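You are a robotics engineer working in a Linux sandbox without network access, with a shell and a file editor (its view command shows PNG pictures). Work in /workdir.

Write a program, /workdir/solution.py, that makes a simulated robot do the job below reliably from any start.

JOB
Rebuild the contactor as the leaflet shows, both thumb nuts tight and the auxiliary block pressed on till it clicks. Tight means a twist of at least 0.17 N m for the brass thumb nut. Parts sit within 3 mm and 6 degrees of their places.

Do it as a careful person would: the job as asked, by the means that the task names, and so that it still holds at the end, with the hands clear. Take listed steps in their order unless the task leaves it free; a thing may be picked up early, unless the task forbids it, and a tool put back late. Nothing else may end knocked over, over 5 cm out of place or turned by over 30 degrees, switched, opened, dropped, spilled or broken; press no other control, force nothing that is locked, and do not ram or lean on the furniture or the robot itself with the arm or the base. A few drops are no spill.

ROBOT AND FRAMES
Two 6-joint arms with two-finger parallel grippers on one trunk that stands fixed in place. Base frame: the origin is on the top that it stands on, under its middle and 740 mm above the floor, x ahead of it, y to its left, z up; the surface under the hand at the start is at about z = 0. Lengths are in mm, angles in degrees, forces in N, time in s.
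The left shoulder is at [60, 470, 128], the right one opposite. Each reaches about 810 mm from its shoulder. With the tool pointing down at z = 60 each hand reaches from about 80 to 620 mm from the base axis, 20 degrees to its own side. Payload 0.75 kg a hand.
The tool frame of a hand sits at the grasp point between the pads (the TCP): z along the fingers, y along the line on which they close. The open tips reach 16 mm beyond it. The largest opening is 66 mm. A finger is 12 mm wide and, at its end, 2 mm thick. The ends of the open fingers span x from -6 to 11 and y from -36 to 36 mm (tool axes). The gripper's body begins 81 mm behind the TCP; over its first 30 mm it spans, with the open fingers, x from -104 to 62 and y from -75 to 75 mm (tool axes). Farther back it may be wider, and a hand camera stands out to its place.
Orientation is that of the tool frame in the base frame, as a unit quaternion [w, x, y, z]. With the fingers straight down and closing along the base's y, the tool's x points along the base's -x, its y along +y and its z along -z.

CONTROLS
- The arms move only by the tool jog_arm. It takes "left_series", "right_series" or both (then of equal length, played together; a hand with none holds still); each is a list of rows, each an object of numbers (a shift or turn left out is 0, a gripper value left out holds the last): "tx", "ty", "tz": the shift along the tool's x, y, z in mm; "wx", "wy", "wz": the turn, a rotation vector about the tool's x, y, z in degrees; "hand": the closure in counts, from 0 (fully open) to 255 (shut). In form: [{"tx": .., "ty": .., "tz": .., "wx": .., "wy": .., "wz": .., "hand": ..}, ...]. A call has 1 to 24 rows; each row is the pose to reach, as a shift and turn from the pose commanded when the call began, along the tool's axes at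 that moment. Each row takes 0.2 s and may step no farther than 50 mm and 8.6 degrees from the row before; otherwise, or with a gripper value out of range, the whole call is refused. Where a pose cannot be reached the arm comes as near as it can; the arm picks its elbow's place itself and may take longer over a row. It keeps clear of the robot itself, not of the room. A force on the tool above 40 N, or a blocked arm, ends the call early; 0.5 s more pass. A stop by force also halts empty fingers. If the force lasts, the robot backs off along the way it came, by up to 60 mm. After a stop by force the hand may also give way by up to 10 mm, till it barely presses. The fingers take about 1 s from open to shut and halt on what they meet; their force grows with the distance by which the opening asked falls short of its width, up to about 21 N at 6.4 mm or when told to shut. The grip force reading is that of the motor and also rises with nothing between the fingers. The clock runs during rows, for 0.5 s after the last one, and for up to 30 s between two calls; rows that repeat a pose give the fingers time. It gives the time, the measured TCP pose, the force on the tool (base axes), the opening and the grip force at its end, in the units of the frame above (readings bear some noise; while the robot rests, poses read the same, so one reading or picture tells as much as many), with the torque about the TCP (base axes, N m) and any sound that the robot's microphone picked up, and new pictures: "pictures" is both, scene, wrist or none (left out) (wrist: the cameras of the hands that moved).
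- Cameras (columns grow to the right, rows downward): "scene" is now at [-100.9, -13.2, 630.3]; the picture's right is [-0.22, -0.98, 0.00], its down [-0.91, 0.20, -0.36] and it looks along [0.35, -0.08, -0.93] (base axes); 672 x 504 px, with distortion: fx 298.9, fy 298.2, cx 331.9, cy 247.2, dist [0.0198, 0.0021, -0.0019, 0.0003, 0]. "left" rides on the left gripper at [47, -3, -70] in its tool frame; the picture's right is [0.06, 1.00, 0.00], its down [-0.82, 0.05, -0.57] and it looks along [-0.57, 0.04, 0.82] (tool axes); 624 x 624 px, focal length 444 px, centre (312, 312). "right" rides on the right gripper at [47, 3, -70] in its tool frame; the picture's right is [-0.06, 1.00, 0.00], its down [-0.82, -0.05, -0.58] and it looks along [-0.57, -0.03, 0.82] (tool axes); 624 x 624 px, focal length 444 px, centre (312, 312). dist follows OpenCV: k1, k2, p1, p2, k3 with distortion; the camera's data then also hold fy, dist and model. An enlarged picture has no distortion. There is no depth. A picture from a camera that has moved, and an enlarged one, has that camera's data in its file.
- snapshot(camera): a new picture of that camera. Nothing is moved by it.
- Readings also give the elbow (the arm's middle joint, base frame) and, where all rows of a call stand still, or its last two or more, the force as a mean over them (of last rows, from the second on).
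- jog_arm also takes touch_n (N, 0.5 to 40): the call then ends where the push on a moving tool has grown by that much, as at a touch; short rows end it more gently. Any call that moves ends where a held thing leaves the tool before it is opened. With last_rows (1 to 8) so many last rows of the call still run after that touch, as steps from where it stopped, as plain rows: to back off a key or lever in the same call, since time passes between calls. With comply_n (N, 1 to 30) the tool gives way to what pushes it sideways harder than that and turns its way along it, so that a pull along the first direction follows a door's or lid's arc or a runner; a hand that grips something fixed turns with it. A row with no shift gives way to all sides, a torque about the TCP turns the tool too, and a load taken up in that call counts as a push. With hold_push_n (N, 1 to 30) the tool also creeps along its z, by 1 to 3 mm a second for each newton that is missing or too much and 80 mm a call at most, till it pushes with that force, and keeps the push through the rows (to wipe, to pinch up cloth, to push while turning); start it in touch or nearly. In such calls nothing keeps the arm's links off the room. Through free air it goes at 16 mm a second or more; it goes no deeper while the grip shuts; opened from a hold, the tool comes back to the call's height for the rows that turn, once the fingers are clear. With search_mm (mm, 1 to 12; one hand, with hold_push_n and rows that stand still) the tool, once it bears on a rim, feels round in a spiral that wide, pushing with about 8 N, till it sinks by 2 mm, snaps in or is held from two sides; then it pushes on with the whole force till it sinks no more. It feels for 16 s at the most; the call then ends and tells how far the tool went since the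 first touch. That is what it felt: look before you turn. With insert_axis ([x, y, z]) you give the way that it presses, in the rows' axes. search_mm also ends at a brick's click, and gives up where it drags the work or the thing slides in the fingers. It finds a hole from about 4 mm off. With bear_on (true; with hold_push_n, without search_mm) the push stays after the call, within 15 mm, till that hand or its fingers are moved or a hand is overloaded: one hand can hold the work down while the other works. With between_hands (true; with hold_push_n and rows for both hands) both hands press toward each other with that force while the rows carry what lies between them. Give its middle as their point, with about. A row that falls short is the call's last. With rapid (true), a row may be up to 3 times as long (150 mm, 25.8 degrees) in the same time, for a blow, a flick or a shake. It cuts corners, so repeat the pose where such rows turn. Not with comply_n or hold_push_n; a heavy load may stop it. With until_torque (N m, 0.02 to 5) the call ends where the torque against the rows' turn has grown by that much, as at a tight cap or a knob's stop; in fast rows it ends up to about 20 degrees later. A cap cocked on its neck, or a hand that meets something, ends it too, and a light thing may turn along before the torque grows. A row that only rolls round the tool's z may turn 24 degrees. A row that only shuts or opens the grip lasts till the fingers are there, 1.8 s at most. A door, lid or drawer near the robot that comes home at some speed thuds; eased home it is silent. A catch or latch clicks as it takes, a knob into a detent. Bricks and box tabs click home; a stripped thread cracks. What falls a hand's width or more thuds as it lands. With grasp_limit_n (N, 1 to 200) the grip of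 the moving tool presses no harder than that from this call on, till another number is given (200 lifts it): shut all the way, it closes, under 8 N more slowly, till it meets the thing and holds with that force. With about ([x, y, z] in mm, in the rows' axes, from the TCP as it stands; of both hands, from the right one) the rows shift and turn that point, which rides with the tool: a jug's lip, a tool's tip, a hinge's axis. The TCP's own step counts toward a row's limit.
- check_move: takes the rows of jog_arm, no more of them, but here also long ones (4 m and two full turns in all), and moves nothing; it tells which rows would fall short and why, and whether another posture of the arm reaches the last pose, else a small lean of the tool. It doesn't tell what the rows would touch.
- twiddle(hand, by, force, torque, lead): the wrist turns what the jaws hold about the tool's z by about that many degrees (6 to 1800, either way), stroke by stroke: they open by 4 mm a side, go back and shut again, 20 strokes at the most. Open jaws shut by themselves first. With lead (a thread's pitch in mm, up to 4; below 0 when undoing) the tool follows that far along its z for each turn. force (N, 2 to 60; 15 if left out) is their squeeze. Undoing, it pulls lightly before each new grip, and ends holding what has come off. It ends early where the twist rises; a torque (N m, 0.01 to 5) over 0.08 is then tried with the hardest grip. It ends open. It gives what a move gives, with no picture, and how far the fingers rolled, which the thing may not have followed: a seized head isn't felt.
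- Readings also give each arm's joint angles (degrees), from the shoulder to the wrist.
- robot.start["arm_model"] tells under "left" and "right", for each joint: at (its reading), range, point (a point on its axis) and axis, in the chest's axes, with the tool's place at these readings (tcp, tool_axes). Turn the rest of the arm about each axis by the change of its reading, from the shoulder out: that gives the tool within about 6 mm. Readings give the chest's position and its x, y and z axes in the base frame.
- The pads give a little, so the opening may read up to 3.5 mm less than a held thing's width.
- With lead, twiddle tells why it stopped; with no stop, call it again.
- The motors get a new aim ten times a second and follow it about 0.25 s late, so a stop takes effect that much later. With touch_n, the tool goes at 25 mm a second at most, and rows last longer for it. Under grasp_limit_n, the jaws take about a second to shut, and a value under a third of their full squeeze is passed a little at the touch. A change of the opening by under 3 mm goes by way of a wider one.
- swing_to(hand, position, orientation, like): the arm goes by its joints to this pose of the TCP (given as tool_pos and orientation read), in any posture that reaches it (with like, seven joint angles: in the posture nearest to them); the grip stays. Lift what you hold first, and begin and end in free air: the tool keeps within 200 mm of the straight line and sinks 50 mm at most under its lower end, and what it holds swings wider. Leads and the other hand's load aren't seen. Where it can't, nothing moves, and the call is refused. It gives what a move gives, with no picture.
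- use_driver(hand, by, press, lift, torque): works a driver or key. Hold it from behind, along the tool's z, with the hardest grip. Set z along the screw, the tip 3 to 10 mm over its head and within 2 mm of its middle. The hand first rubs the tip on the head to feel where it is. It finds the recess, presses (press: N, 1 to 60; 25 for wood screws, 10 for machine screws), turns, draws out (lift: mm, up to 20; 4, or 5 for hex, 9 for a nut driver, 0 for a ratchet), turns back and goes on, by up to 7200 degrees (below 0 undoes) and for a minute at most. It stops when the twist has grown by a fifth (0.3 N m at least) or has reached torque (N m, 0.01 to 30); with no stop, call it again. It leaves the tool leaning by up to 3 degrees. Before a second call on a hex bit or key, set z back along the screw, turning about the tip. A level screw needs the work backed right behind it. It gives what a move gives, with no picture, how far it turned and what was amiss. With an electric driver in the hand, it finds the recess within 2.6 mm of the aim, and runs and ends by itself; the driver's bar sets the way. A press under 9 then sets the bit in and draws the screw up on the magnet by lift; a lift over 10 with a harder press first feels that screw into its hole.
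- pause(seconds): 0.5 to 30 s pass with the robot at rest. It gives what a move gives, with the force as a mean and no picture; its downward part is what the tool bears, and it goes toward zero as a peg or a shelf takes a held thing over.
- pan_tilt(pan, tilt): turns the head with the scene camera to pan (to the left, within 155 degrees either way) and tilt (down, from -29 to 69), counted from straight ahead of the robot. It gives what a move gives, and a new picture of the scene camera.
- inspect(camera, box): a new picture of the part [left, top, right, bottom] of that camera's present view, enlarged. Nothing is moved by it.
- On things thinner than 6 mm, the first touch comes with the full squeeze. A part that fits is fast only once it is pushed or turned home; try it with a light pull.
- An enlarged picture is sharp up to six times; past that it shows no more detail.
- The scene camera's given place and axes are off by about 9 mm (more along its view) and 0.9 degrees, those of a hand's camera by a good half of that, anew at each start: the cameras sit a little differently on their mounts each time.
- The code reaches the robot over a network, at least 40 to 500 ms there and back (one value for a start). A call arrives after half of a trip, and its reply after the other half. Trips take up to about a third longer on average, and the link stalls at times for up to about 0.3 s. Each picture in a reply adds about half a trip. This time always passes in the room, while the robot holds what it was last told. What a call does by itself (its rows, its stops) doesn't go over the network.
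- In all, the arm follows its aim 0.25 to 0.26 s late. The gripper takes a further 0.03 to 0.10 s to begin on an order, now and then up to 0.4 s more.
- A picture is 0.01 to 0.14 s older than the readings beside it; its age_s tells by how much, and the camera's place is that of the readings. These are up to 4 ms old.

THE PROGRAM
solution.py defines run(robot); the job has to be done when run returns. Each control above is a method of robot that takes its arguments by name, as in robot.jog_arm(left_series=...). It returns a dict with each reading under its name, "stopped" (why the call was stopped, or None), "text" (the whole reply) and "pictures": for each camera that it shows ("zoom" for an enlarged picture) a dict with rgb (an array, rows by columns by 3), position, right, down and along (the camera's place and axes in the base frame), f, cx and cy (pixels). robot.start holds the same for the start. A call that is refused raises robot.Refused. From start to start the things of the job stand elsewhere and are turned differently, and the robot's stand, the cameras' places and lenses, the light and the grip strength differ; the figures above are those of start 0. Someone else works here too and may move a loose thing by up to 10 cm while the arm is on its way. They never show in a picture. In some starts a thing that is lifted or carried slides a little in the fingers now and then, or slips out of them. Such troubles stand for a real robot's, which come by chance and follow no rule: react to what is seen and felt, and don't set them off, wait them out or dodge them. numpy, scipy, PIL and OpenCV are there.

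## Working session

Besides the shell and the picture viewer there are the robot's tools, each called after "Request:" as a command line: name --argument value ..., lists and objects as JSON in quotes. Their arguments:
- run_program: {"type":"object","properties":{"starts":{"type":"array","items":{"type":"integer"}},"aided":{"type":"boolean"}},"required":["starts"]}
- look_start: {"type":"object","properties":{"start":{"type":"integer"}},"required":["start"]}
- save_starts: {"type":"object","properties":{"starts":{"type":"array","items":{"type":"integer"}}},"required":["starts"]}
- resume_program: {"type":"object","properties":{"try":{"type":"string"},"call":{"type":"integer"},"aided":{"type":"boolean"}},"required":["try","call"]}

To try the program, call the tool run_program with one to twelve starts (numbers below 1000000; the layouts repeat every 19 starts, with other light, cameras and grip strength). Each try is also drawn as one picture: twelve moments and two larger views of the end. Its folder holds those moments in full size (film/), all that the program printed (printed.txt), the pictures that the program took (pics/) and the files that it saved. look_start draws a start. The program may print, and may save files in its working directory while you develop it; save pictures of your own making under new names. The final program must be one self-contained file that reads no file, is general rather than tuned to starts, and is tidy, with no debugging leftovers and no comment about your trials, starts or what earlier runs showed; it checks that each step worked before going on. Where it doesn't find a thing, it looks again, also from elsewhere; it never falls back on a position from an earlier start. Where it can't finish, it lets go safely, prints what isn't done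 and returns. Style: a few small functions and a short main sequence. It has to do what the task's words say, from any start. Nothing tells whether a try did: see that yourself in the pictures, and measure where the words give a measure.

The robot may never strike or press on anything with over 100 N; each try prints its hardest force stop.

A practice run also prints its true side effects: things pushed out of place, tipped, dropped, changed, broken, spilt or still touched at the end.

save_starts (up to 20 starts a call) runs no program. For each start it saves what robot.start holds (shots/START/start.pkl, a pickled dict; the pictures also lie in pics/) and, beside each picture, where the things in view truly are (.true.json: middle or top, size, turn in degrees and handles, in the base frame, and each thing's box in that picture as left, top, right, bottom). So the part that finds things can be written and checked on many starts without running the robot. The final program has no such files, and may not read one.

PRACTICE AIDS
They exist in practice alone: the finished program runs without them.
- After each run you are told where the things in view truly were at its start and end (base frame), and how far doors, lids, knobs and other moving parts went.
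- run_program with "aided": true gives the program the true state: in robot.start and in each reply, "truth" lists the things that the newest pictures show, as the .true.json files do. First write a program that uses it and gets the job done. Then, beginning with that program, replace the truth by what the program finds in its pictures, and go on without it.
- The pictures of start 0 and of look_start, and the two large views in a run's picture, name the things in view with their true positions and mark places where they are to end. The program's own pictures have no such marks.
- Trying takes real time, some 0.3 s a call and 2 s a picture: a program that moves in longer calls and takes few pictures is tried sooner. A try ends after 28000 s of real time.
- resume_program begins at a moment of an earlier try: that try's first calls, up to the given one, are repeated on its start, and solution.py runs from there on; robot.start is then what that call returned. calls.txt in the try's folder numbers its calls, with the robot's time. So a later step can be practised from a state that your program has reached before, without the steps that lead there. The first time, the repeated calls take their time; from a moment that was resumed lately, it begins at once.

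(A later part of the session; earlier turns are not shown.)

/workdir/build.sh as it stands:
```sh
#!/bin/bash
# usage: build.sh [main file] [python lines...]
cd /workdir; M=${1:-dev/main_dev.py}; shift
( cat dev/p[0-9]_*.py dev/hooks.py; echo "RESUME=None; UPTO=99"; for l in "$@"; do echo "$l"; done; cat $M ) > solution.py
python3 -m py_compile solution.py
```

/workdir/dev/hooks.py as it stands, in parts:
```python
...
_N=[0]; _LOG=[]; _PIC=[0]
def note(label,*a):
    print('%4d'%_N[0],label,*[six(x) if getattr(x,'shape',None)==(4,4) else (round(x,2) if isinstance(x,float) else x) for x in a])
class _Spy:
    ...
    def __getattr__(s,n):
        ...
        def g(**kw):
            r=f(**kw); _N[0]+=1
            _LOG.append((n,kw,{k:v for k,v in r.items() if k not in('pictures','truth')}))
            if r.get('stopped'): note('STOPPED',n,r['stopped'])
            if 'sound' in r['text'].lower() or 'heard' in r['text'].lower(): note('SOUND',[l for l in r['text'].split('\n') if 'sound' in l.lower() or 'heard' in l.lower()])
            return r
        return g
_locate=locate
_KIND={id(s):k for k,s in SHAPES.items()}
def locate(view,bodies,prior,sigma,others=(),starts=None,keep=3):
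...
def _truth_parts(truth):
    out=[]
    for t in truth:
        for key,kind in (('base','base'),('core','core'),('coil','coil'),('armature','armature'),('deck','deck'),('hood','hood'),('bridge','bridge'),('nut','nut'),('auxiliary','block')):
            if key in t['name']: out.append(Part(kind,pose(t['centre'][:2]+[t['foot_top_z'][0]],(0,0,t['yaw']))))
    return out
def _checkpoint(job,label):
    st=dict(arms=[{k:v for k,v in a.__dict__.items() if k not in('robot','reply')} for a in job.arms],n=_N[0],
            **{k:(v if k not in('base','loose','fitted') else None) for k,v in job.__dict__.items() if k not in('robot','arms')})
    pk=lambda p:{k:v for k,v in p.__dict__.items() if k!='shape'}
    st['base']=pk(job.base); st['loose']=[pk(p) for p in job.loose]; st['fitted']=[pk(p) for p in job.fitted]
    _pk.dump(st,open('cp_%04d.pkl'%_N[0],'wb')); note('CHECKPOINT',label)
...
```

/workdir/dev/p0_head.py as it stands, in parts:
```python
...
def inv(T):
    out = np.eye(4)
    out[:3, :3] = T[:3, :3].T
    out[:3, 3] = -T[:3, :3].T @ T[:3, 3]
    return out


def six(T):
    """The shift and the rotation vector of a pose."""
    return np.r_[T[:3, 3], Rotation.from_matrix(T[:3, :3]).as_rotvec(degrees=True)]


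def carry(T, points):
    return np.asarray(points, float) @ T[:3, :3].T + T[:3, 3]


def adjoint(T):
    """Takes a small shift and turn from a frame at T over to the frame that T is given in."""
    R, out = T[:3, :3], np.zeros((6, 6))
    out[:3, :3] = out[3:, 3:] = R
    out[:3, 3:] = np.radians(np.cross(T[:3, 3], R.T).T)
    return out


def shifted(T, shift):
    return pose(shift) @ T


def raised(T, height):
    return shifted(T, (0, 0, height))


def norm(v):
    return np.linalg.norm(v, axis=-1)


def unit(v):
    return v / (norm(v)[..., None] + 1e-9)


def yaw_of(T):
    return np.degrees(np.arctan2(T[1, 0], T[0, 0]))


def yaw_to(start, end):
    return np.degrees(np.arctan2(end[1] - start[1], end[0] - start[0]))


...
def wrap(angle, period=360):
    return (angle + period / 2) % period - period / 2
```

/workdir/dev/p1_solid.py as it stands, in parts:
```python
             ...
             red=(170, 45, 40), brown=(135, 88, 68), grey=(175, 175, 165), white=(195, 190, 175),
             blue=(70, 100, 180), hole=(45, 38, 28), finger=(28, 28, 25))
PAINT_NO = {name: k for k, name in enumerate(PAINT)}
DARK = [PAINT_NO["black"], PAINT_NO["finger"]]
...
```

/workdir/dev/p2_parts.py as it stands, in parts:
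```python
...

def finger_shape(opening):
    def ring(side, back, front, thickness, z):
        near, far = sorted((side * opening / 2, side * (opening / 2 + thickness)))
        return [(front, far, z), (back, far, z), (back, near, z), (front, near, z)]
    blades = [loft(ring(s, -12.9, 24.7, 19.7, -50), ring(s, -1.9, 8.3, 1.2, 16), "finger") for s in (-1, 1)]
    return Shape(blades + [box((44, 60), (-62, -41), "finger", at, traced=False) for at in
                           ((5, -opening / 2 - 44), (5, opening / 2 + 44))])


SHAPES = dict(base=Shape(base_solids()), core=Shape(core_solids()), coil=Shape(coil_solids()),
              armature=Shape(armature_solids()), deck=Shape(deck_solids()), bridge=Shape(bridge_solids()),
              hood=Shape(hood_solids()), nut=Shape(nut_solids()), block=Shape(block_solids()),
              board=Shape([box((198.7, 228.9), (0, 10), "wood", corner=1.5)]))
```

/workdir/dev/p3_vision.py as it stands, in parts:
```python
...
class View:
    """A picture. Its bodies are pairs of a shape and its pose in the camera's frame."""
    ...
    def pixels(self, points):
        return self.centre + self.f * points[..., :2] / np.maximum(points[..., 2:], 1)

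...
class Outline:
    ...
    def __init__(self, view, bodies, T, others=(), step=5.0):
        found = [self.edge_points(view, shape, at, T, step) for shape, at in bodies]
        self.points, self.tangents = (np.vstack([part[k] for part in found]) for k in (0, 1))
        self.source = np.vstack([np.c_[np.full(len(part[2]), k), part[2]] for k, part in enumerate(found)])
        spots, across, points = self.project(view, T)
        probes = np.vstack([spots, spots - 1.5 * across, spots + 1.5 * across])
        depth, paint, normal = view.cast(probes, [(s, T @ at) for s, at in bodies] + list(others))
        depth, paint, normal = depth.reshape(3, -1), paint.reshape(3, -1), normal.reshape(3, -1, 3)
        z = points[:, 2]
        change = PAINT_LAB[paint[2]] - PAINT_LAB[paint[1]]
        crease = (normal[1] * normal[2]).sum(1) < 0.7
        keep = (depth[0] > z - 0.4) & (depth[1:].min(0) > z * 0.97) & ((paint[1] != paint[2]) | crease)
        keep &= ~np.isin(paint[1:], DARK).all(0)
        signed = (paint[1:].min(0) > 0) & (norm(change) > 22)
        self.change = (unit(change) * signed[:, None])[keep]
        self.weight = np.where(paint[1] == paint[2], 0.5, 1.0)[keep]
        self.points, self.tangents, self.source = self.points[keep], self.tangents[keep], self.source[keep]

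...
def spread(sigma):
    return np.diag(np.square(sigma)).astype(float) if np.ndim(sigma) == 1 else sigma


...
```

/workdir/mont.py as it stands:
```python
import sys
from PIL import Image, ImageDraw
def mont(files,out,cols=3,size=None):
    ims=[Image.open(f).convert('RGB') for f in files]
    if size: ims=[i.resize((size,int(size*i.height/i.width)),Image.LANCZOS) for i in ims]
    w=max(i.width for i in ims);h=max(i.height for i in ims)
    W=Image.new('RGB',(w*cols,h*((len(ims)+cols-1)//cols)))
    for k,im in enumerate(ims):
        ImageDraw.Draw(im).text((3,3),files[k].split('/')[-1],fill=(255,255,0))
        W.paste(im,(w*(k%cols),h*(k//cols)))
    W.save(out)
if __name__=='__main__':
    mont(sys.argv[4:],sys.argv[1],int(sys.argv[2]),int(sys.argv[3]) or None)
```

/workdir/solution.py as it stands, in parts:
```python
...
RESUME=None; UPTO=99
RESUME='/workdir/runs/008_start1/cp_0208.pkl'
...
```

View /workdir/pics/m.png

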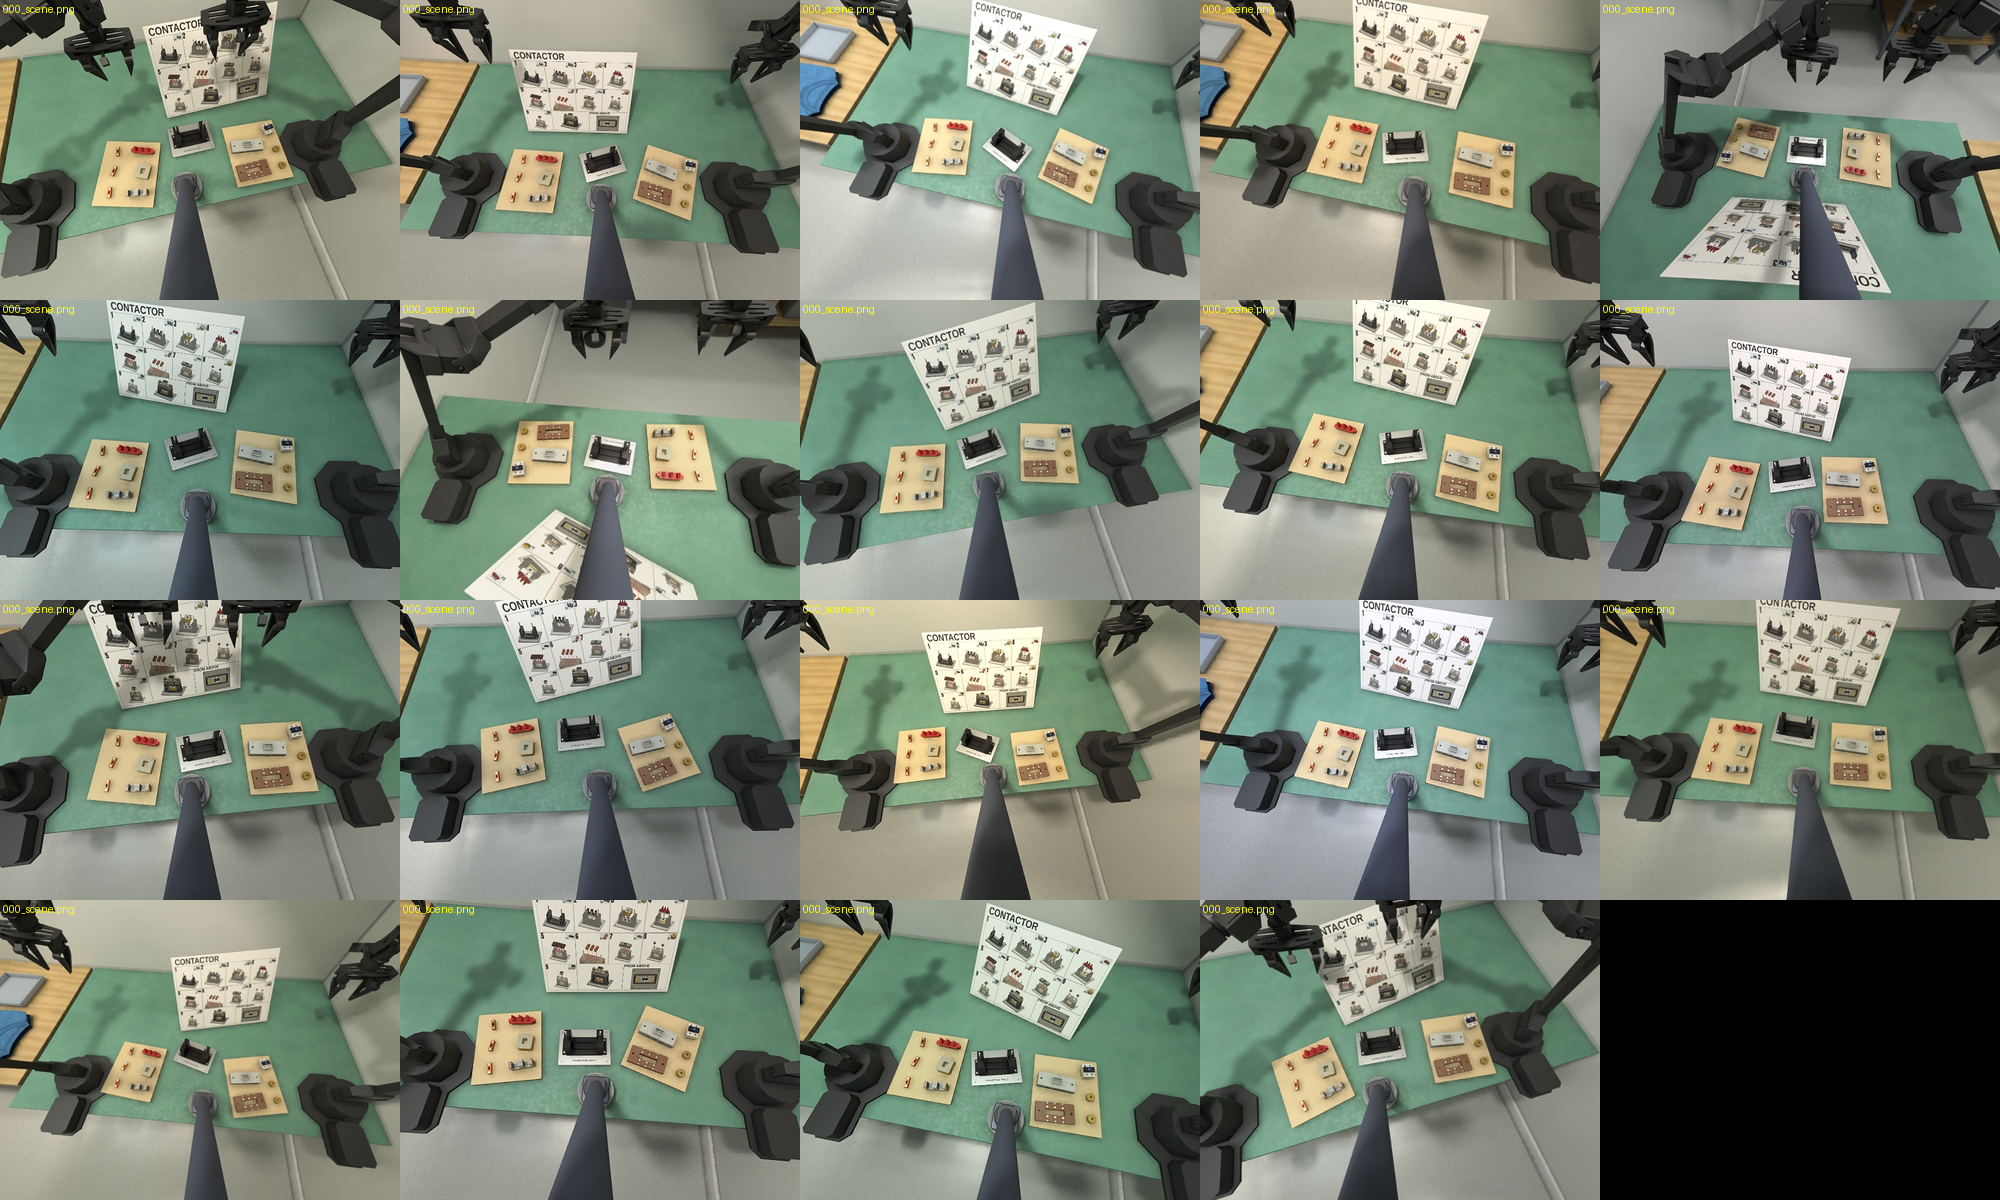

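```bash
cd /workdir; cp -r dev dev_v1; python3 - <<'E'
import re
p='dev/p1_solid.py'; s=open(p).read()
s=s.replace('''hole=(45, 38, 28), finger=(28, 28, 25))''','''hole=(45, 38, 28), finger=(28, 28, 25), veil=(28, 28, 25))''')
open(p,'w').write(s)
p='dev/p2_parts.py'; s=open(p).read()
s=s.replace('def finger_shape(opening):','def finger_shape(opening, paint="veil"):')
s=s.replace('''ring(s, -1.9, 8.3, 1.2, 16), "finger")''','''ring(s, -1.9, 8.3, 1.2, 16), paint)''').replace('''(-62, -41), "finger", at''','''(-62, -41), "veil", at''')
open(p,'w').write(s)
p='dev/p3_vision.py'; s=open(p).read()
s=s.replace('''        keep &= ~np.isin(paint[1:], DARK).all(0)
''','''        keep &= ~np.isin(paint[1:], DARK).all(0) & (paint != PAINT_NO["veil"]).all(0)
''')
open(p,'w').write(s)
E
cat > dev/p4_arm.py <<'E'

# ---------------------------------------------------------------- an arm and its camera

FULL_OPENING, FINGER_TIP = 66, 16
DRAG = np.array([0.28, 0.6, 0.3, 0.12, 0.1, 0.25])  # how far each joint trails its command, in degrees
FLEX = [1.2, 1.2, 1.2, 0.3, 0.3, 0.3]  # the part of the tool's error that changes with the posture
ROW_KEYS = ("tx", "ty", "tz", "wx", "wy", "wz")


class Trouble(Exception):
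    pass


class Arm:
    """One arm. Its poses are true ones: the readings, set right by what its camera has seen."""

    def __init__(self, robot, side):
        self.robot, self.side = robot, side
        model = robot.start["arm_model"][side]
        self.joints = [k for k, (low, high) in enumerate(model["range"]) if high > low]
        self.zero = np.array(model["at"])[self.joints]
        self.axes = unit(np.array(model["axis"]))[self.joints]
        self.points = np.array(model["point"])[self.joints] + robot.start["chest position"]
        self.tool = pose(np.add(model["tcp"], robot.start["chest position"]))
        self.tool[:3, :3] = Rotation.from_matrix(np.transpose(model["tool_axes"])).as_matrix()
        self.errors = np.zeros(15)  # of the six joints' readings, of the shoulder's place, and the flex
        self.doubt = spread([0.7, 0.8, 0.8, 3, 3, 4, 8, 8, 2] + FLEX)
        self.slack = np.zeros(6)
        self.held, self.load, self.held_width = None, None, 0  # the part in the fingers and its pose on the tool
        self.read(robot.start)
        self.looked_from = self.q
        self.mount = self.find_mount(View(robot.start["pictures"][side]))

    def chain(self, q):
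        """The tool's pose at these joint angles, and its motion along its own axes for a degree of each."""
        T, motions = np.eye(4), []
        turns = Rotation.from_rotvec(self.axes * (q - self.zero)[:, None], degrees=True).as_matrix()
        for axis, point, R in zip(self.axes, self.points, turns):
            motions.append((T[:3, :3] @ axis, carry(T, point)))
            T = T @ np.block([[R, (point - R @ point)[:, None]], [np.zeros(3), 1]])
        T = T @ self.tool
        axes, points = np.transpose(motions, (1, 0, 2))
        return T, np.hstack([np.radians(np.cross(axes, T[:3, 3] - points)) @ T[:3, :3], axes @ T[:3, :3]]).T

    def solve(self, T, q):
        for _ in range(30):
            now, jac = self.chain(q)
            step = np.linalg.solve(jac, six(inv(now) @ T))
            q = q + step / max(1, abs(step).max() / 20)
            if abs(step).max() < 1e-3:
                break
        return q

    def pose_at(self, q):
        joints, place, *flex = np.split(self.errors, (6, 9, 12))
        return shifted(self.chain(q + joints)[0], place) @ pose(*flex)

    def angles_for(self, T, q):
        joints, place, *flex = np.split(self.errors, (6, 9, 12))
        return self.solve(shifted(T @ inv(pose(*flex)), -place), q + joints) - joints

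    @property
    def pose(self):
        return self.pose_at(self.q)

    def read(self, reply):
        w, x, y, z = reply[self.side + "_orientation"]
        told = pose(reply[self.side + "_tool_pos"], Rotation.from_quat([x, y, z, w]).as_rotvec(degrees=True))
        self.q = self.solve(told, np.array(reply[self.side + "_joint angles"])[self.joints])
        self.opening, self.force = reply[self.side + "_width"], np.array(reply[self.side + "_contact_force"])
        return reply

    def find_mount(self, view):
        """The camera's true pose on the tool, from where it sees the fingers."""
        told = inv(view.told) @ self.pose
        starts = [shifted(told, (0, 0, z)) for z in (-8, -4, 0, 4, 8)]
        fingers = [(finger_shape(self.opening, "finger"), np.eye(4))]
        return inv(locate(view, fingers, told, [4, 4, 4, 0.5, 0.5, 0.5], starts=starts)[0])

    def jog(self, rows, **options):
        reply = self.read(self.robot.jog_arm(**{self.side + "_series": rows}, **options))
        if reply["stopped"]:
            self.slack = np.zeros(6)
        if self.held and self.opening < self.held_width - 3:
            part, self.held.pose, self.held = self.held, self.pose @ self.load, None
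            raise Trouble(f"the {part.kind} left the fingers")
        return reply

    def follow(self, path, slack, **options):
        """Runs through joint angles, with the commands leading them by slack. False if it was stopped."""
        start = self.chain(self.q + self.slack)[0]
        rows = [dict(zip(ROW_KEYS, six(inv(start) @ self.chain(q + slack)[0]).tolist())) for q in path]
        try:
            stopped = self.jog(rows, **options)["stopped"]
        except Trouble:
            self.slack = np.zeros(6)
            raise
        if not stopped:
            self.slack = path[-1] + slack - self.q
        return not stopped

    def move(self, goal, speed=150):
        """Goes straight to a pose through free air, at about this many mm a second."""
        start, first, last = self.pose, self.q, self.angles_for(goal, self.nearest_roll(goal))
        count = int(np.ceil(1.4 * max(norm(goal[:3, 3] - start[:3, 3]) / (0.2 * speed), abs(last - first).max() / 6.5,
                                      norm(six(inv(start) @ goal)[3:]) / 6.5, 0.5)))
        path = []
        for t in np.arange(1, count + 1) / count:
            t -= 0.05 * np.sin(2 * np.pi * t)
            q = first + t * (last - first)
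            T = self.pose_at(q)
            T[:3, 3] = start[:3, 3] + t * (goal[:3, 3] - start[:3, 3])
            path.append(self.angles_for(T, q))
        for k in range(0, count, 24):
            part, before = path[k:k + 24], self.q
            ending = part[-1] - (part[-4] if len(part) > 6 else before)
            slack = np.where(abs(ending) > 0.3, np.sign(ending) * DRAG, np.clip(self.slack, -2 * DRAG, 2 * DRAG))
            if not self.follow(part, slack):
                raise Trouble(f"the {self.side} arm met something")
            self.slack = np.where(abs(self.q - before) > 2, slack, self.slack)

    def rise(self, height, speed=100):
        """Goes straight up till the TCP is at this height."""
        if height > self.pose[2, 3] + 2:
            self.move(raised(self.pose, height - self.pose[2, 3]), speed)

    def sink(self, goal, preload=5):
        """Lowers the tool to a pose in small steps and steers at each. False if something holds it up
        although the command leads by preload mm."""
        lag, stalls = -3, 0
        down = np.sign(self.angles_for(raised(self.pose, -1), self.q) - self.q) * (0, 1, 1, 0, 0, 0)
        slack = np.where(down * self.slack < abs(down) * DRAG, down * DRAG, self.slack)
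        while (above := self.pose[2, 3] - goal[2, 3]) > 0.6 and stalls < 4:
            step = np.clip(min(np.clip(above / 4, 1.5, 6), preload - lag), 0, None)
            aim = self.angles_for(raised(goal, above), self.q)
            lower = self.angles_for(raised(goal, above - step), aim) - aim
            if not self.follow([self.q + 0.6 * (aim - self.q) + lower], slack):
                return False
            sunk = above - (self.pose[2, 3] - goal[2, 3])
            lag = 0 if sunk > max(0.7 * step, 1) else lag + step - sunk
            slack, stalls = self.slack, stalls + (step < 0.5)
            note("  sink", inv(goal) @ self.pose, lag, self.force)
        return above <= 0.6

    def nearest_roll(self, goal):
        """The present joint angles, with the arm and the wrist turned toward a pose."""
        q, shoulder = self.q.copy(), self.points[0]
        for joint, angle in ((0, lambda T: yaw_to(shoulder, T[:3, 3])), (5, yaw_of)):
            now, jac = self.chain(q)
            q[joint] = wrap(q[joint] + wrap(angle(goal) - angle(now)) * np.sign(now[2, :3] @ jac[3:, joint]))
        return q

    def settle(self, goal, within=2.0):
        """Goes to a pose and corrects till the tool rests within so many mm of it."""
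        for _ in range(5):
            self.move(goal, 120)
            miss = self.pose[:3, 3] - goal[:3, 3]
            if norm(miss[:2]) < within and abs(miss[2]) < 3:
                break

    def grip(self, opening):
        self.held = None
        self.jog([dict(hand=float(np.clip(255 * (1 - opening / FULL_OPENING), 0, 255)))] * 2)

    def look(self):
        """A picture, with the camera's pose (eye), the doubt about that, and what the hand itself hides."""
        view = View(self.jog([dict(tx=0)], pictures="wrist")["pictures"][self.side])
        kept = np.r_[np.ones(9), np.full(6, np.exp(-(2 + norm(self.q - self.looked_from)) / 60))]
        self.errors, self.looked_from = self.errors * kept, self.q
        self.doubt = self.doubt * np.outer(kept, kept) + spread([0] * 9 + FLEX) * (1 - kept ** 2)
        view.hidden = [(finger_shape(self.opening - 1), inv(self.mount))]
        self.stamp(view)
        return view

    def stamp(self, view):
        jac = self.sensitivity()
        view.eye, view.doubt = self.pose @ self.mount, jac @ self.doubt @ jac.T

    def sensitivity(self):
        """How the camera moves, along its own axes, with each of the errors."""
        T, jac = self.chain(self.q + self.errors[:6])
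        return adjoint(inv(self.mount)) @ np.hstack([jac, np.vstack([T[:3, :3].T, np.zeros((3, 3))]), np.eye(6)])

    def learn(self, view, eye, doubt):
        """Takes in the camera's pose as a picture showed it, and the doubt that is left about it."""
        for _ in range(3):
            gain = self.doubt @ self.sensitivity().T @ np.linalg.inv(view.doubt)
            self.errors += gain @ six(inv(self.pose @ self.mount) @ eye)
        self.doubt -= gain @ (view.doubt - doubt) @ gain.T
        self.stamp(view)
E
cat > dev/p5_scene.py <<'E'

# ---------------------------------------------------------------- the head camera


class Head:
    def __init__(self, robot):
        self.robot, self.fix = robot, np.eye(4)
        self.wide = View(robot.pan_tilt(pan=0, tilt=68)["pictures"]["scene"])

    def zoom(self, point, width):
        """An enlarged picture that spans so many mm around a point."""
        centre = carry(inv(self.fix @ self.wide.told), point)
        spot, half = self.wide.pixels(centre), np.array([0.5, 0.375]) * width * self.wide.f / centre[2]
        box = np.clip(np.r_[spot - half, spot + half], 0, np.tile(self.wide.size, 2)).round().astype(int)
        view = View(self.robot.inspect(camera="scene", box=box.tolist())["pictures"]["zoom"])
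        view.eye, view.doubt, view.hidden = self.fix @ view.told, spread([0.2, 0.2, 0.4, 0.02, 0.02, 0.05]), []
        return view
E
cat > dev/p6_job.py <<'E'

# ---------------------------------------------------------------- picking and fitting

# How a part is held: the fingertips' height over its foot, its width between the pads, the hand's turn and lean.
GRIPS = dict(core=(17, 13.9, 90, 0), coil=(9, 48, 0, 15), armature=(17.5, 12.9, 0, 0), deck=(0, 55.6, 0, 0),
             bridge=(0, 33.9, 0, 0), hood=(5, 43, 0, 0), nut=(3, 23.4, 0, 0), block=(9, 41.4, 0, 0))
# Where it goes: the part that guides it, its height over that one's foot, and how far it slides on.
SEATS = dict(core=("base", 13, 6.5), coil=("core", 12, 24), armature=("base", 53, 16.5), deck=("base", 69.9, 43.1),
             bridge=("armature", 32.25, 9.05), hood=("base", 79.75, 33.25), nut=("base", 101, 12),
             block=("hood", 21.1, 6.6))
CLEAR = 128  # a height above the studs
DOWN = pose(turn=(180, 0, 0))


class Part:
    def __init__(self, kind, T):
        self.kind, self.shape, self.pose = kind, SHAPES[kind], T


def level(T):
    return pose(T[:3, 3], (0, 0, yaw_of(T)))


def hold_of(kind):
    """The tool's pose in the frame of a part that it holds."""
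    height, _, turn, lean = GRIPS[kind]
    return pose((0, 0, height), (0, 0, turn)) @ DOWN @ pose(turn=(0, lean, 0)) @ pose((-2, 0, -FINGER_TIP))


def bodies(view, parts):
    return [(part.shape, inv(view.eye) @ part.pose) for part in parts]


def find(view, parts, sigma, others=()):
    """Fits parts that belong together. Gives the first one's pose in the camera's frame, its covariance
    and the quality of the fit."""
    prior = inv(view.eye) @ parts[0].pose
    over = adjoint(inv(prior))
    doubt = spread(sigma) + over @ view.doubt @ over.T
    group = [(part.shape, inv(parts[0].pose) @ part.pose) for part in parts]
    turns = np.sqrt(doubt[5, 5]) * np.array([-1, 0, 1]) if doubt[5, 5] > 4 else [0]
    starts = [prior @ pose(turn=(0, 0, turn)) for turn in turns]
    return locate(view, group, prior, doubt, view.hidden + bodies(view, others), starts)


class Job:
    def __init__(self, robot):
        self.robot = robot
        self.arms = [Arm(robot, side) for side in ("left", "right")]
        self.head = Head(robot)
        self.base, self.loose, self.fitted = None, [], []

    def go_home(self, arm):
        side = np.sign(arm.points[0, 1])
        arm.move(pose((190, 260 * side, 200), (0, 0, 90 * side)) @ DOWN)

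    def facing(self, arm, T, kind):
        """The pose, or the same turned by half, whichever suits the arm better."""
        wanted = 180 if GRIPS[kind][2] else yaw_to(T[:3, 3], arm.points[0])
        if kind == "nut":
            return pose(T[:3, 3], (0, 0, wanted))
        return min([T, T @ pose(turn=(0, 0, 180))], key=lambda way: abs(wrap(yaw_of(way @ hold_of(kind)) - wanted)))

    def see_contactor(self, arm, view, others=()):
        """Sets the arm's pose right by where its camera sees the contactor."""
        T, cov, quality = find(view, [self.base] + self.fitted, [0.001] * 6, others)
        if quality > 0.4:
            arm.learn(view, self.base.pose @ inv(T), adjoint(T) @ cov @ adjoint(T).T)
        return quality > 0.4

    def see_held(self, arm, view, scale=1.0):
        part, over = arm.held, adjoint(inv(arm.load) @ pose((0, 0, FINGER_TIP - 5)))
        doubt = over @ spread(scale * np.array([1.5, 1, 2.5, 1.5, 3, 1.5])) @ over.T
        T, _, quality = locate(view, [(part.shape, np.eye(4))], inv(arm.mount) @ arm.load, doubt, view.hidden)
        if quality > 0.35:
            arm.load = arm.mount @ T
        part.pose = arm.pose @ arm.load
        return quality > 0.35

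    def get_bearings(self, arm):
        """Looks at the contactor from a few sides, which shows how far the arm's readings are off."""
        T = self.facing(arm, self.base.pose, "deck")
        for shift, turn in (((25, 0, 185), 0), ((-10, 40, 165), 20), ((10, -40, 150), -20)):
            arm.move(T @ pose(shift, (0, 0, turn)) @ DOWN)
            self.see_contactor(arm, arm.look())

    def see_loose(self, arm, part, sigma):
        view = arm.look()
        T, _, quality = find(view, [part], sigma, [other for other in self.loose if other is not part])
        if quality < 0.4:
            raise Trouble(f"the {part.kind} is not where it was")
        part.pose = self.facing(arm, level(view.eye @ T), part.kind)

    def pick(self, arm, part):
        hold, width = hold_of(part.kind), GRIPS[part.kind][1]
        part.pose = self.facing(arm, part.pose, part.kind)
        arm.move(raised(part.pose @ hold, 100))
        arm.move(raised(part.pose @ hold, 55))
        self.see_loose(arm, part, [2, 2, 0.5, 0.2, 0.2, 2])
        arm.settle(raised(part.pose @ hold, part.shape.high[2] - GRIPS[part.kind][0] + 12))
        self.see_loose(arm, part, [0.5, 0.5, 0.5, 0.2, 0.2, 1])
        arm.grip(width + 12)
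        arm.sink(part.pose @ hold, 2)
        arm.load = inv(arm.pose) @ part.pose
        note("grip", arm.load @ hold)
        if (arm.load @ hold)[2, 3] > 3:
            raise Trouble(f"the fingers did not get down beside the {part.kind}")
        arm.grip(0)
        if abs(arm.opening - width) > 2.5:
            raise Trouble(f"the {part.kind} is not between the fingers")
        arm.held, arm.held_width, arm.load[1, 3] = part, arm.opening, 0
        arm.move(raised(arm.pose, 40), 60)
        if not self.see_held(arm, arm.look()):
            raise Trouble(f"the {part.kind} does not show in the fingers")
        note("held", arm.opening, arm.load @ hold)

    def seat_of(self, arm, kind, along):
        guide, height, _ = SEATS[kind]
        guide = next(part for part in [self.base] + self.fitted if part.kind == guide)
        seat = guide.pose @ pose((along * np.sign(guide.pose[:3, 0] @ self.base.pose[:3, 0]), 0, height))
        return self.facing(arm, seat, kind)

    def check_aim(self, arm, contactor=True):
        view = arm.look()
        self.see_held(arm, view)
        note("load", arm.load @ hold_of(arm.held.kind))
        if contactor and not self.see_contactor(arm, view, [arm.held]):
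            raise Trouble("the contactor is not where it was")
        arm.held.pose = arm.pose @ arm.load

    def place(self, arm, part, along):
        seat, slide = self.seat_of(arm, part.kind, along), SEATS[part.kind][2]
        blind = part.kind in ("deck", "hood")

        def at(height):
            return raised(seat, height) @ inv(arm.load)

        def height():
            return (inv(seat) @ arm.pose @ arm.load)[2, 3]

        top = CLEAR - seat[2, 3]
        arm.rise(at(top + 10)[2, 3])
        if blind:
            for side in (1, -1):
                arm.settle(shifted(at(top), 50 * side * seat[:3, 1]))
                self.check_aim(arm)
            arm.settle(at(top))
            _compare(self, arm, seat)
        else:
            arm.move(at(top + 10))
            arm.settle(at(top))
            self.check_aim(arm)
        if top > slide + 20:
            arm.sink(at(slide + 10))
            self.check_aim(arm)
        for attempt in range(8):
            if arm.sink(at(slide - 3.5)):
                break
            self.check_aim(arm, not blind)
            note("held up", inv(seat) @ arm.pose @ arm.load)
            if blind: _compare(self, arm, seat)
            if height() < slide - 2.5:
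                break
            if part.kind in ("nut", "block"):
                return
            arm.move(at(slide + 8), 30)
        else:
            raise Trouble("it would not go in")
        if blind: _compare(self, arm, seat)
        arm.sink(at(-3))
        self.check_aim(arm, not blind)
        note("seen", inv(seat) @ arm.pose @ arm.load)
        if part.kind in ("nut", "block"):
            return
        self.release(arm, part, seat)

    def release(self, arm, part, seat):
        arm.grip(GRIPS[part.kind][1] + 10)
        arm.move(raised(arm.pose, 25), 40)
        arm.rise(CLEAR + 25, 80)
        arm.grip(FULL_OPENING)
        view = arm.look()
        self.see_contactor(arm, view, [part])
        T, _, quality = find(view, [part], [1, 1, 2, 1, 1, 1], [self.base] + self.fitted)
        part.pose = view.eye @ T
        note("seated", inv(seat) @ part.pose, quality)
        self.loose.remove(part)
        self.fitted.append(part)
E
python3 - <<'E'
p='/workdir/dev/hooks.py'; s=open(p).read()
s=s[:s.index('def _checkpoint')]+'''class _P(_pk.Pickler):
    def persistent_id(s,o):
        if isinstance(o,_Spy): return 'robot'
        if isinstance(o,Shape) and id(o) in _KIND: return 'shape '+_KIND[id(o)]
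        if isinstance(o,type) and o.__name__ in ('Job','Arm','Head','Part','View','Shape'): return 'class '+o.__name__
def _checkpoint(job,label):
    job._n=_N[0]; _P(open('cp_%04d.pkl'%_N[0],'wb')).dump(job); note('CHECKPOINT',label)
def _restore(robot,path):
    class U(_pk.Unpickler):
        def persistent_load(s,k): return robot if k=='robot' else SHAPES[k[6:]] if k[0]=='s' else globals()[k[6:]]
    job=U(open(path,'rb')).load(); _N[0]=job._n
    return job
def _compare(job,arm,seat):
    view=job.head.zoom(seat[:3,3],250); part=arm.held; part.pose=arm.pose@arm.load
    T,_,q=find(view,[job.base]+job.fitted,[1,1,.1,.02,.02,.5],[part]); view.eye=job.base.pose@inv(T); view.doubt*=.01
    T,_,q=find(view,[part],[1,1,.2,.2,.2,.5],[job.base]+job.fitted)
    note('COMPARE arm',inv(seat)@part.pose,'head',inv(seat)@view.eye@T)
'''
s=s.replace("""            if 'sound' in r['text'].lower() or 'heard' in r['text'].lower(): note('SOUND',[l for l in r['text'].split('\\n') if 'sound' in l.lower() or 'heard' in l.lower()])
""","""            for l in r['text'].split('\\n'):
                if not any(l.startswith(w) for w in ('time','left_','right_','chest','head pan','left joints','right joints','stops so','stopped')) and n not in('inspect','pan_tilt'): note('TEXT',l[:400])
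""")
open(p,'w').write(s)
E
cat > dev/main_dev.py <<'E'
def run(robot):
    robot=_Spy(robot)
    try:
        if RESUME: job=_restore(robot,RESUME)
        else:
            job=Job(robot); parts=_truth_parts(robot.start['truth'])
            job.base=[p for p in parts if p.kind=='base'][0]; job.loose=[p for p in parts if p.kind!='base']
            for arm in job.arms:
                T=arm.pose; T[0,3]=220; T[2,3]=max(T[2,3],240); arm.move(T); job.go_home(arm)
            view=job.head.zoom(job.base.pose[:3,3],250); view.doubt=spread([5,5,9,.6,.6,.6])
            T,_,q=find(view,[job.base],[1,1,1,.1,.1,1]); job.head.fix=job.base.pose@inv(T)@inv(view.told)
            for arm in job.arms:
                job.get_bearings(arm); job.go_home(arm); note('errors',arm.errors)
            _checkpoint(job,'bearings')
        steps=[('core',0),('coil',0),('armature',0),('deck',0),('bridge',-22),('bridge',0),('bridge',22),('hood',0),('nut',46)]
        for kind,along in steps[len(job.fitted):UPTO]:
            part=[p for p in job.loose if p.kind==kind][0]; arm=job.arms[int(part.pose[1,3]<0)]
            note('=====',kind)
            job.pick(arm,part); job.place(arm,part,along)
            if kind!='nut': job.go_home(arm)
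            _checkpoint(job,kind)
    except Trouble as e:
        note('TROUBLE',str(e))
    finally:
        _pk.dump(_LOG,open('log.pkl','wb'))
        print('\n'*60)
E
./build.sh && echo ok
```

```text
ok
```

Request:
run_program --starts '[3]' --aided true

```text
start 3: the program ran to its end; ended at 340 s after 254 calls; force stops 0; side effects: none; picture: runs/011_start3/film.png
truly, at the start (base frame, mm): contactor base middle [158.0, 60.0, 57.0], turned -75.0 degrees; iron core middle [40.0, 226.0, 28.0], turned -84.0 degrees; yellow coil middle [112.0, 219.0, 21.0], turned -98.0 degrees; red armature middle [188.0, 231.0, 31.0], turned -94.0 degrees; brown contact deck middle [70.0, -180.0, 16.0], turned -90.0 degrees; grey arc hood middle [160.0, -185.0, 25.0], turned -97.0 degrees; copper contact bridge middle [41.0, 322.0, 15.0], turned -85.0 degrees; copper contact bridge middle [113.0, 322.0, 15.0], turned -102.0 degrees; copper contact bridge middle [185.0, 321.0, 15.0], turned -81.0 degrees; brass thumb nut middle [63.0, -282.0, 18.0], turned -93.0 degrees; brass thumb nut middle [125.0, -285.0, 18.0], turned -93.0 degrees; white auxiliary block middle [205.0, -281.0, 27.0], turned -85.0 degrees; magnet board middle [113.0, 274.0, 5.0], turned -90.0 degrees; housing board middle [136.0, -216.0, 9.0], turned -93.0 degrees; contactor leaflet middle [461.0, 98.0, 133.0], turned -95.0 degrees
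truly, at the end (base frame, mm): contactor base middle [158.0, 60.0, 57.0], turned -75.0 degrees; iron core middle [158.0, 60.0, 31.0], turned -75.0 degrees; yellow coil middle [158.0, 61.0, 36.0], turned -75.0 degrees; red armature middle [158.0, 60.0, 74.0], turned -75.0 degrees; brown contact deck middle [70.0, -180.0, 16.0], turned -90.0 degrees; grey arc hood middle [160.0, -185.0, 25.0], turned -97.0 degrees; copper contact bridge middle [41.0, 322.0, 15.0], turned -85.0 degrees; copper contact bridge middle [113.0, 322.0, 15.0], turned -102.0 degrees; copper contact bridge middle [185.0, 321.0, 15.0], turned -81.0 degrees; brass thumb nut middle [63.0, -282.0, 18.0], turned -93.0 degrees; brass thumb nut middle [125.0, -285.0, 18.0], turned -93.0 degrees; white auxiliary block middle [205.0, -281.0, 27.0], turned -85.0 degrees; housing board middle [136.0, -216.0, 9.0], turned -93.0 degrees; magnet board middle [113.0, 274.0, 5.0], turned -90.0 degrees; contactor leaflet middle [461.0, 98.0, 133.0], turned -95.0 degrees
1 -1.5  0. ]
 223   sink [-0.09 -0.93 -2.53  0.04  0.1   0.13] 1.22 [ 0.5 -1.7  0.5]
 224   sink [-0.75 -1.19 -1.76  0.06 -0.06  0.12] 1.95 [-1.1 -1.3  1.2]
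 225   sink [-0.52 -0.9  -0.46  0.06 -0.07  0.1 ] 0 [-0.2 -0.4  0.7]
 226    fit armature 0.67 [ 0.03  0.08  0.02  0.16 -0.01 -0.08] sd [0.03 0.05 0.05 0.1  0.06 0.05] 0.1s
 226 load [ 0.9   0.03  0.35 -0.2  -0.24 -0.18]
 226    fit base 0.8 [ 0.06  0.45 -0.24 -0.14 -0.08  0.12] sd [0.08 0.02 0.05 0.02 0.07 0.03] 0.3s
 227   sink [ 0.25 -1.35 -5.31 -0.01  0.31  0.24] 0 [ 0.3  0.9 -0.6]
 228   sink [ 0.3  -0.47 -4.11  0.05  0.4   0.14] 0 [-0.3 -0.7  0.7]
 229   sink [ 0.55  0.39 -2.23  0.13  0.32 -0.04] 0 [-0.5 -0.9  0.3]
 230   sink [-0.15  0.32 -0.83  0.06  0.23 -0.05] 0 [ 0.5 -0.6  0.6]
 231   sink [-0.1   0.48  1.05  0.07  0.07  0.02] 0 [-0.6 -0.5  0.1]
 232   sink [ 0.56  0.37 -7.51  0.04  0.24 -0.2 ] 0 [ 0.6 -0.1  1.3]
 233   sink [ 0.28  0.61 -5.26 -0.08  0.47 -0.14] 0 [-0.3 -0.1  1. ]
 234   sink [-0.11  0.14 -3.41 -0.04  0.15 -0.16] 0 [0.  0.5 2.1]
 235   sink [-0.11  0.14 -3.41 -0.04  0.15 -0.16] 1.5 [-1.4  1.2  5.9]
 236   sink [-0.02  0.16 -3.31 -0.04  0.15 -0.16] 2.9 [-0.4  1.7 10. ]
 237   sink [-0.02  0.2  -3.35 -0.01 -0.18  0.07] 4.45 [-0.5  2.  12.2]
 238   sink [-0.02  0.2  -3.35 -0.01 -0.18  0.07] 5.0 [-0.8  2.2 13.1]
 239   sink [-0.02  0.2  -3.35 -0.01 -0.18  0.07] 5.0 [-0.4  2.3 10.4]
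 240   sink [-0.03  0.21 -3.38  0.02 -0.34  0.07] 5.02 [-0.2  2.4 11.5]
 241   sink [-0.03  0.21 -3.38  0.02 -0.34  0.07] 5.02 [-1.1  2.3 11.2]
 242   sink [-0.03  0.21 -3.38  0.02 -0.34  0.07] 5.02 [-1.2  2.9  8.8]
 243    fit armature 0.64 [ 0.06 -0.06  0.08 -0.14 -0.18  0.24] sd [0.03 0.05 0.05 0.1  0.06 0.06] 0.1s
 243 load [ 0.85  0.02  0.27 -0.33 -0.05 -0.42]
 243    fit base 0.71 [ 0.17  0.3   0.06  0.06 -0.18  0.11] sd [0.05 0.02 0.04 0.02 0.04 0.03] 0.4s
 243 seen [-0.24 -0.05  0.34 -0.05  0.    0.08]
 248    fit base 0.87 [-0.46 -0.48  0.04  0.02  0.08 -0.21] sd [0.05 0.02 0.07 0.03 0.06 0.03] 0.3s
 248    fit armature 0.76 [-0.06  0.29 -0.23 -0.18  0.04 -0.03] sd [0.09 0.08 0.19 0.25 0.15 0.06] 0.1s
 248 seated [-0.3   0.24  0.11 -0.24  0.04  0.05] 0.76
 249 CHECKPOINT armature
 249 ===== deck
 252    fit deck 0.71 [-4.74 -3.52  7.62 -0.34 -0.62  0.04] sd [0.03 0.02 0.07 0.13 0.07 0.03] 0.3s
 254    fit deck 0.2 [-3.73 -0.11 -6.29  0.42  1.78  2.57] sd [0.07 0.03 0.13 0.18 0.12 0.06] 0.2s
 254 TROUBLE the deck is not where it was
```

```bash
cd /workdir; grep -v -E "sink|^$" runs/011_start3/printed.txt | cut -c1-170; python3 mont.py pics/m.png 2 700 runs/011_start3/fits/0252.jpg runs/011_start3/fits/0254.jpg
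```

```text
   0    fit fingers 0.97 [ 3.09 -4.18 -1.85  0.69  0.11  0.68] sd [0.01 0.01 0.04 0.03 0.04 0.02] 0.2s
   0    fit fingers 0.99 [ 1.38 -3.81 -2.56  0.99 -0.3   0.22] sd [0.01 0.01 0.04 0.02 0.03 0.02] 0.2s
   6    fit base 0.82 [ 20.58 -12.08 -22.13  -0.95  -1.12  -0.64] sd [0.02 0.05 0.12 0.04 0.02 0.02] 0.2s
   8    fit base 0.9 [-9.9  20.83 -1.71  2.99  1.99 -3.08] sd [0.05 0.02 0.09 0.03 0.04 0.03] 0.3s
  10    fit base 0.84 [-1.05  0.39 -0.06  0.15  0.1   0.07] sd [0.04 0.03 0.07 0.03 0.03 0.03] 0.2s
  12    fit base 0.81 [ 3.16 -0.82  0.94 -0.28 -0.35  0.  ] sd [0.03 0.03 0.06 0.03 0.02 0.02] 0.1s
  13 errors [-0.2  -0.13 -0.08  2.98 -2.04  2.41 -3.44  1.34  0.11  0.78 -0.23  0.27 -0.04  0.17 -0.01]
  15    fit base 0.84 [ 9.55  9.74  1.39  0.65 -1.59 -5.76] sd [0.07 0.02 0.09 0.03 0.06 0.03] 0.3s
  17    fit base 0.82 [-0.21 -0.95 -0.22  0.03 -0.33 -0.16] sd [0.04 0.02 0.06 0.02 0.03 0.02] 0.2s
  19    fit base 0.88 [-1.59 -0.13  3.01  0.06  0.44 -0.05] sd [0.02 0.03 0.06 0.03 0.02 0.02] 0.2s
  20 errors [ -0.56   0.62  -1.62   1.54   0.69  -4.87 -10.8    0.38   3.2    1.19  -4.02   8.21   0.2   -0.38  -1.05]
  20 CHECKPOINT bearings
  20 ===== core
  24    fit core 0.75 [ 1.75 -3.85 -0.21 -0.36 -0.46 -0.27] sd [0.08 0.04 0.07 0.09 0.17 0.08] 0.2s
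  26    fit core 0.71 [-0.26  0.26 -0.04 -0.37 -0.5   0.04] sd [0.06 0.04 0.04 0.08 0.12 0.06] 0.1s
  44 grip [ 0.53  0.25 -0.38 -0.12  0.01  0.19]
  47    fit core 0.66 [ 0.19 -0.11  0.72 -0.34 -0.33  0.14] sd [0.05 0.02 0.04 0.06 0.13 0.05] 0.1s
  47 held 13.4 [ 0.61 -0.07 -1.11 -0.44 -0.33  0.05]
  51    fit core 0.68 [-0.03  0.04 -0.01  0.07  0.1   0.04] sd [0.05 0.02 0.04 0.06 0.12 0.05] 0.1s
  51 load [ 0.61 -0.04 -1.1  -0.35 -0.26  0.01]
  51    fit base 0.82 [-0.98  0.55 -0.17  0.13  0.38 -0.02] sd [0.03 0.03 0.07 0.03 0.03 0.03] 0.2s
  75    fit core 0.54 [ 0.02  0.01  0.09 -0.36  0.01  0.13] sd [0.06 0.03 0.05 0.06 0.15 0.06] 0.1s
  75 load [ 0.82 -0.01 -1.2  -0.33 -0.61 -0.12]
  75    fit base 0.9 [-0.12  0.56  0.54  0.07 -0.09  0.05] sd [0.09 0.03 0.12 0.08 0.17 0.02] 0.2s
  94    fit core 0.26 [ 0.29  0.06  0.41 -0.18 -0.71  0.26] sd [0.12 0.06 0.07 0.11 0.3  0.13] 0.1s
  94 load [ 0.82 -0.01 -1.2  -0.33 -0.61 -0.12]
  94    fit base 0.95 [-0.07  0.25  0.25  0.01  0.01  0.06] sd [0.13 0.03 0.14 0.11 0.19 0.03] 0.1s
  94 seen [-0.47  0.24 -0.22  0.13 -0.12  0.17]
  99    fit base 0.84 [-0.07 -0.25 -0.17  0.05  0.26 -0.08] sd [0.03 0.02 0.06 0.02 0.03 0.02] 0.2s
  99    fit core 0.74 [ 0.77 -0.39  0.41 -0.31  0.15  0.05] sd [0.14 0.07 0.16 0.14 0.27 0.09] 0.1s
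  99 seated [ 0.3  -0.15  0.19 -0.18  0.03  0.22] 0.74
 101 CHECKPOINT core
 101 ===== coil
 104    fit coil 0.58 [-0.57 -2.1  -1.09 -0.17  0.16 -0.02] sd [0.09 0.11 0.12 0.34 0.24 0.09] 0.2s
 106    fit coil 0.6 [ 0.11 -0.09  0.27 -0.09  0.48 -0.02] sd [0.07 0.08 0.07 0.26 0.19 0.06] 0.2s
 120 grip [ 0.43  0.95 -1.02 -0.36  0.16  0.2 ]
 123    fit coil 0.7 [ 0.62 -0.08  0.95 -0.03 -0.34  0.02] sd [0.03 0.05 0.04 0.16 0.09 0.04] 0.2s
 123 held 47.4 [ 1.13 -0.08 -1.78 -0.38  0.49  0.18]
 128    fit coil 0.69 [ 0.17 -0.01  0.04  0.1  -0.34  0.02] sd [0.03 0.05 0.05 0.17 0.09 0.04] 0.2s
 128 load [ 1.15 -0.03 -1.78 -0.28  0.84  0.18]
 128    fit base 0.78 [ 1.59  0.16 -0.09 -0.05 -0.52 -0.14] sd [0.06 0.04 0.1  0.04 0.05 0.04] 0.2s
 148    fit coil 0.65 [ 0.09  0.1   0.35 -0.09 -0.27  0.07] sd [0.03 0.05 0.05 0.17 0.08 0.05] 0.2s
 148 load [ 1.21 -0.17 -2.09 -0.35  1.11  0.09]
 148    fit base 0.78 [ 0.28 -0.03  0.08  0.11 -0.12  0.08] sd [0.03 0.02 0.03 0.02 0.04 0.02] 0.3s
 167    fit coil 0.7 [ 0.11 -0.14 -0.11  0.1  -1.01 -0.03] sd [0.05 0.05 0.05 0.16 0.13 0.05] 0.2s
 167 load [ 0.85  0.02 -1.96 -0.26  2.12  0.14]
 167    fit base 0.67 [-0.01  0.37 -0.03  0.04 -0.02  0.07] sd [0.02 0.01 0.02 0.02 0.03 0.02] 0.3s
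 167 seen [ 0.61 -0.09  0.21  0.15 -1.06  0.01]
 172    fit base 0.82 [-0.05 -0.58 -0.11 -0.1   0.02 -0.09] sd [0.04 0.02 0.06 0.02 0.04 0.02] 0.3s
 172    fit coil 0.84 [-0.26  0.12 -0.56  0.46 -0.03 -0.02] sd [0.24 0.23 0.26 0.67 0.65 0.12] 0.1s
 172 seated [ 0.36  0.03 -0.36  0.61 -1.08 -0.01] 0.84
 173 CHECKPOINT coil
 173 ===== armature
 176    fit armature 0.77 [-1.08 -2.14  0.46 -0.02  0.24 -0.13] sd [0.09 0.06 0.17 0.18 0.12 0.05] 0.2s
 182    fit armature 0.77 [ 0.31 -0.09 -0.2  -0.07  0.25 -0.07] sd [0.07 0.04 0.1  0.12 0.11 0.04] 0.2s
 200 grip [ 0.14  0.78  0.44 -0.14 -0.11 -0.03]
 203    fit armature 0.74 [ 0.56 -0.12  0.04 -0.07  0.22  0.21] sd [0.03 0.05 0.04 0.11 0.07 0.05] 0.2s
 203 held 12.2 [ 0.83  0.    0.39 -0.21 -0.33 -0.24]
 211    fit armature 0.66 [ 0.09 -0.1   0.03 -0.14 -0.08  0.01] sd [0.04 0.05 0.05 0.1  0.07 0.05] 0.2s
 211 load [ 0.87  0.02  0.37 -0.35 -0.24 -0.26]
 211    fit base 0.89 [ 1.03 -0.31 -0.23  0.15 -0.17 -0.06] sd [0.07 0.02 0.11 0.06 0.08 0.04] 0.3s
 226    fit armature 0.67 [ 0.03  0.08  0.02  0.16 -0.01 -0.08] sd [0.03 0.05 0.05 0.1  0.06 0.05] 0.1s
 226 load [ 0.9   0.03  0.35 -0.2  -0.24 -0.18]
 226    fit base 0.8 [ 0.06  0.45 -0.24 -0.14 -0.08  0.12] sd [0.08 0.02 0.05 0.02 0.07 0.03] 0.3s
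 243    fit armature 0.64 [ 0.06 -0.06  0.08 -0.14 -0.18  0.24] sd [0.03 0.05 0.05 0.1  0.06 0.06] 0.1s
 243 load [ 0.85  0.02  0.27 -0.33 -0.05 -0.42]
 243    fit base 0.71 [ 0.17  0.3   0.06  0.06 -0.18  0.11] sd [0.05 0.02 0.04 0.02 0.04 0.03] 0.4s
 243 seen [-0.24 -0.05  0.34 -0.05  0.    0.08]
 248    fit base 0.87 [-0.46 -0.48  0.04  0.02  0.08 -0.21] sd [0.05 0.02 0.07 0.03 0.06 0.03] 0.3s
 248    fit armature 0.76 [-0.06  0.29 -0.23 -0.18  0.04 -0.03] sd [0.09 0.08 0.19 0.25 0.15 0.06] 0.1s
 248 seated [-0.3   0.24  0.11 -0.24  0.04  0.05] 0.76
 249 CHECKPOINT armature
 249 ===== deck
 252    fit deck 0.71 [-4.74 -3.52  7.62 -0.34 -0.62  0.04] sd [0.03 0.02 0.07 0.13 0.07 0.03] 0.3s
 254    fit deck 0.2 [-3.73 -0.11 -6.29  0.42  1.78  2.57] sd [0.07 0.03 0.13 0.18 0.12 0.06] 0.2s
 254 TROUBLE the deck is not where it was
```

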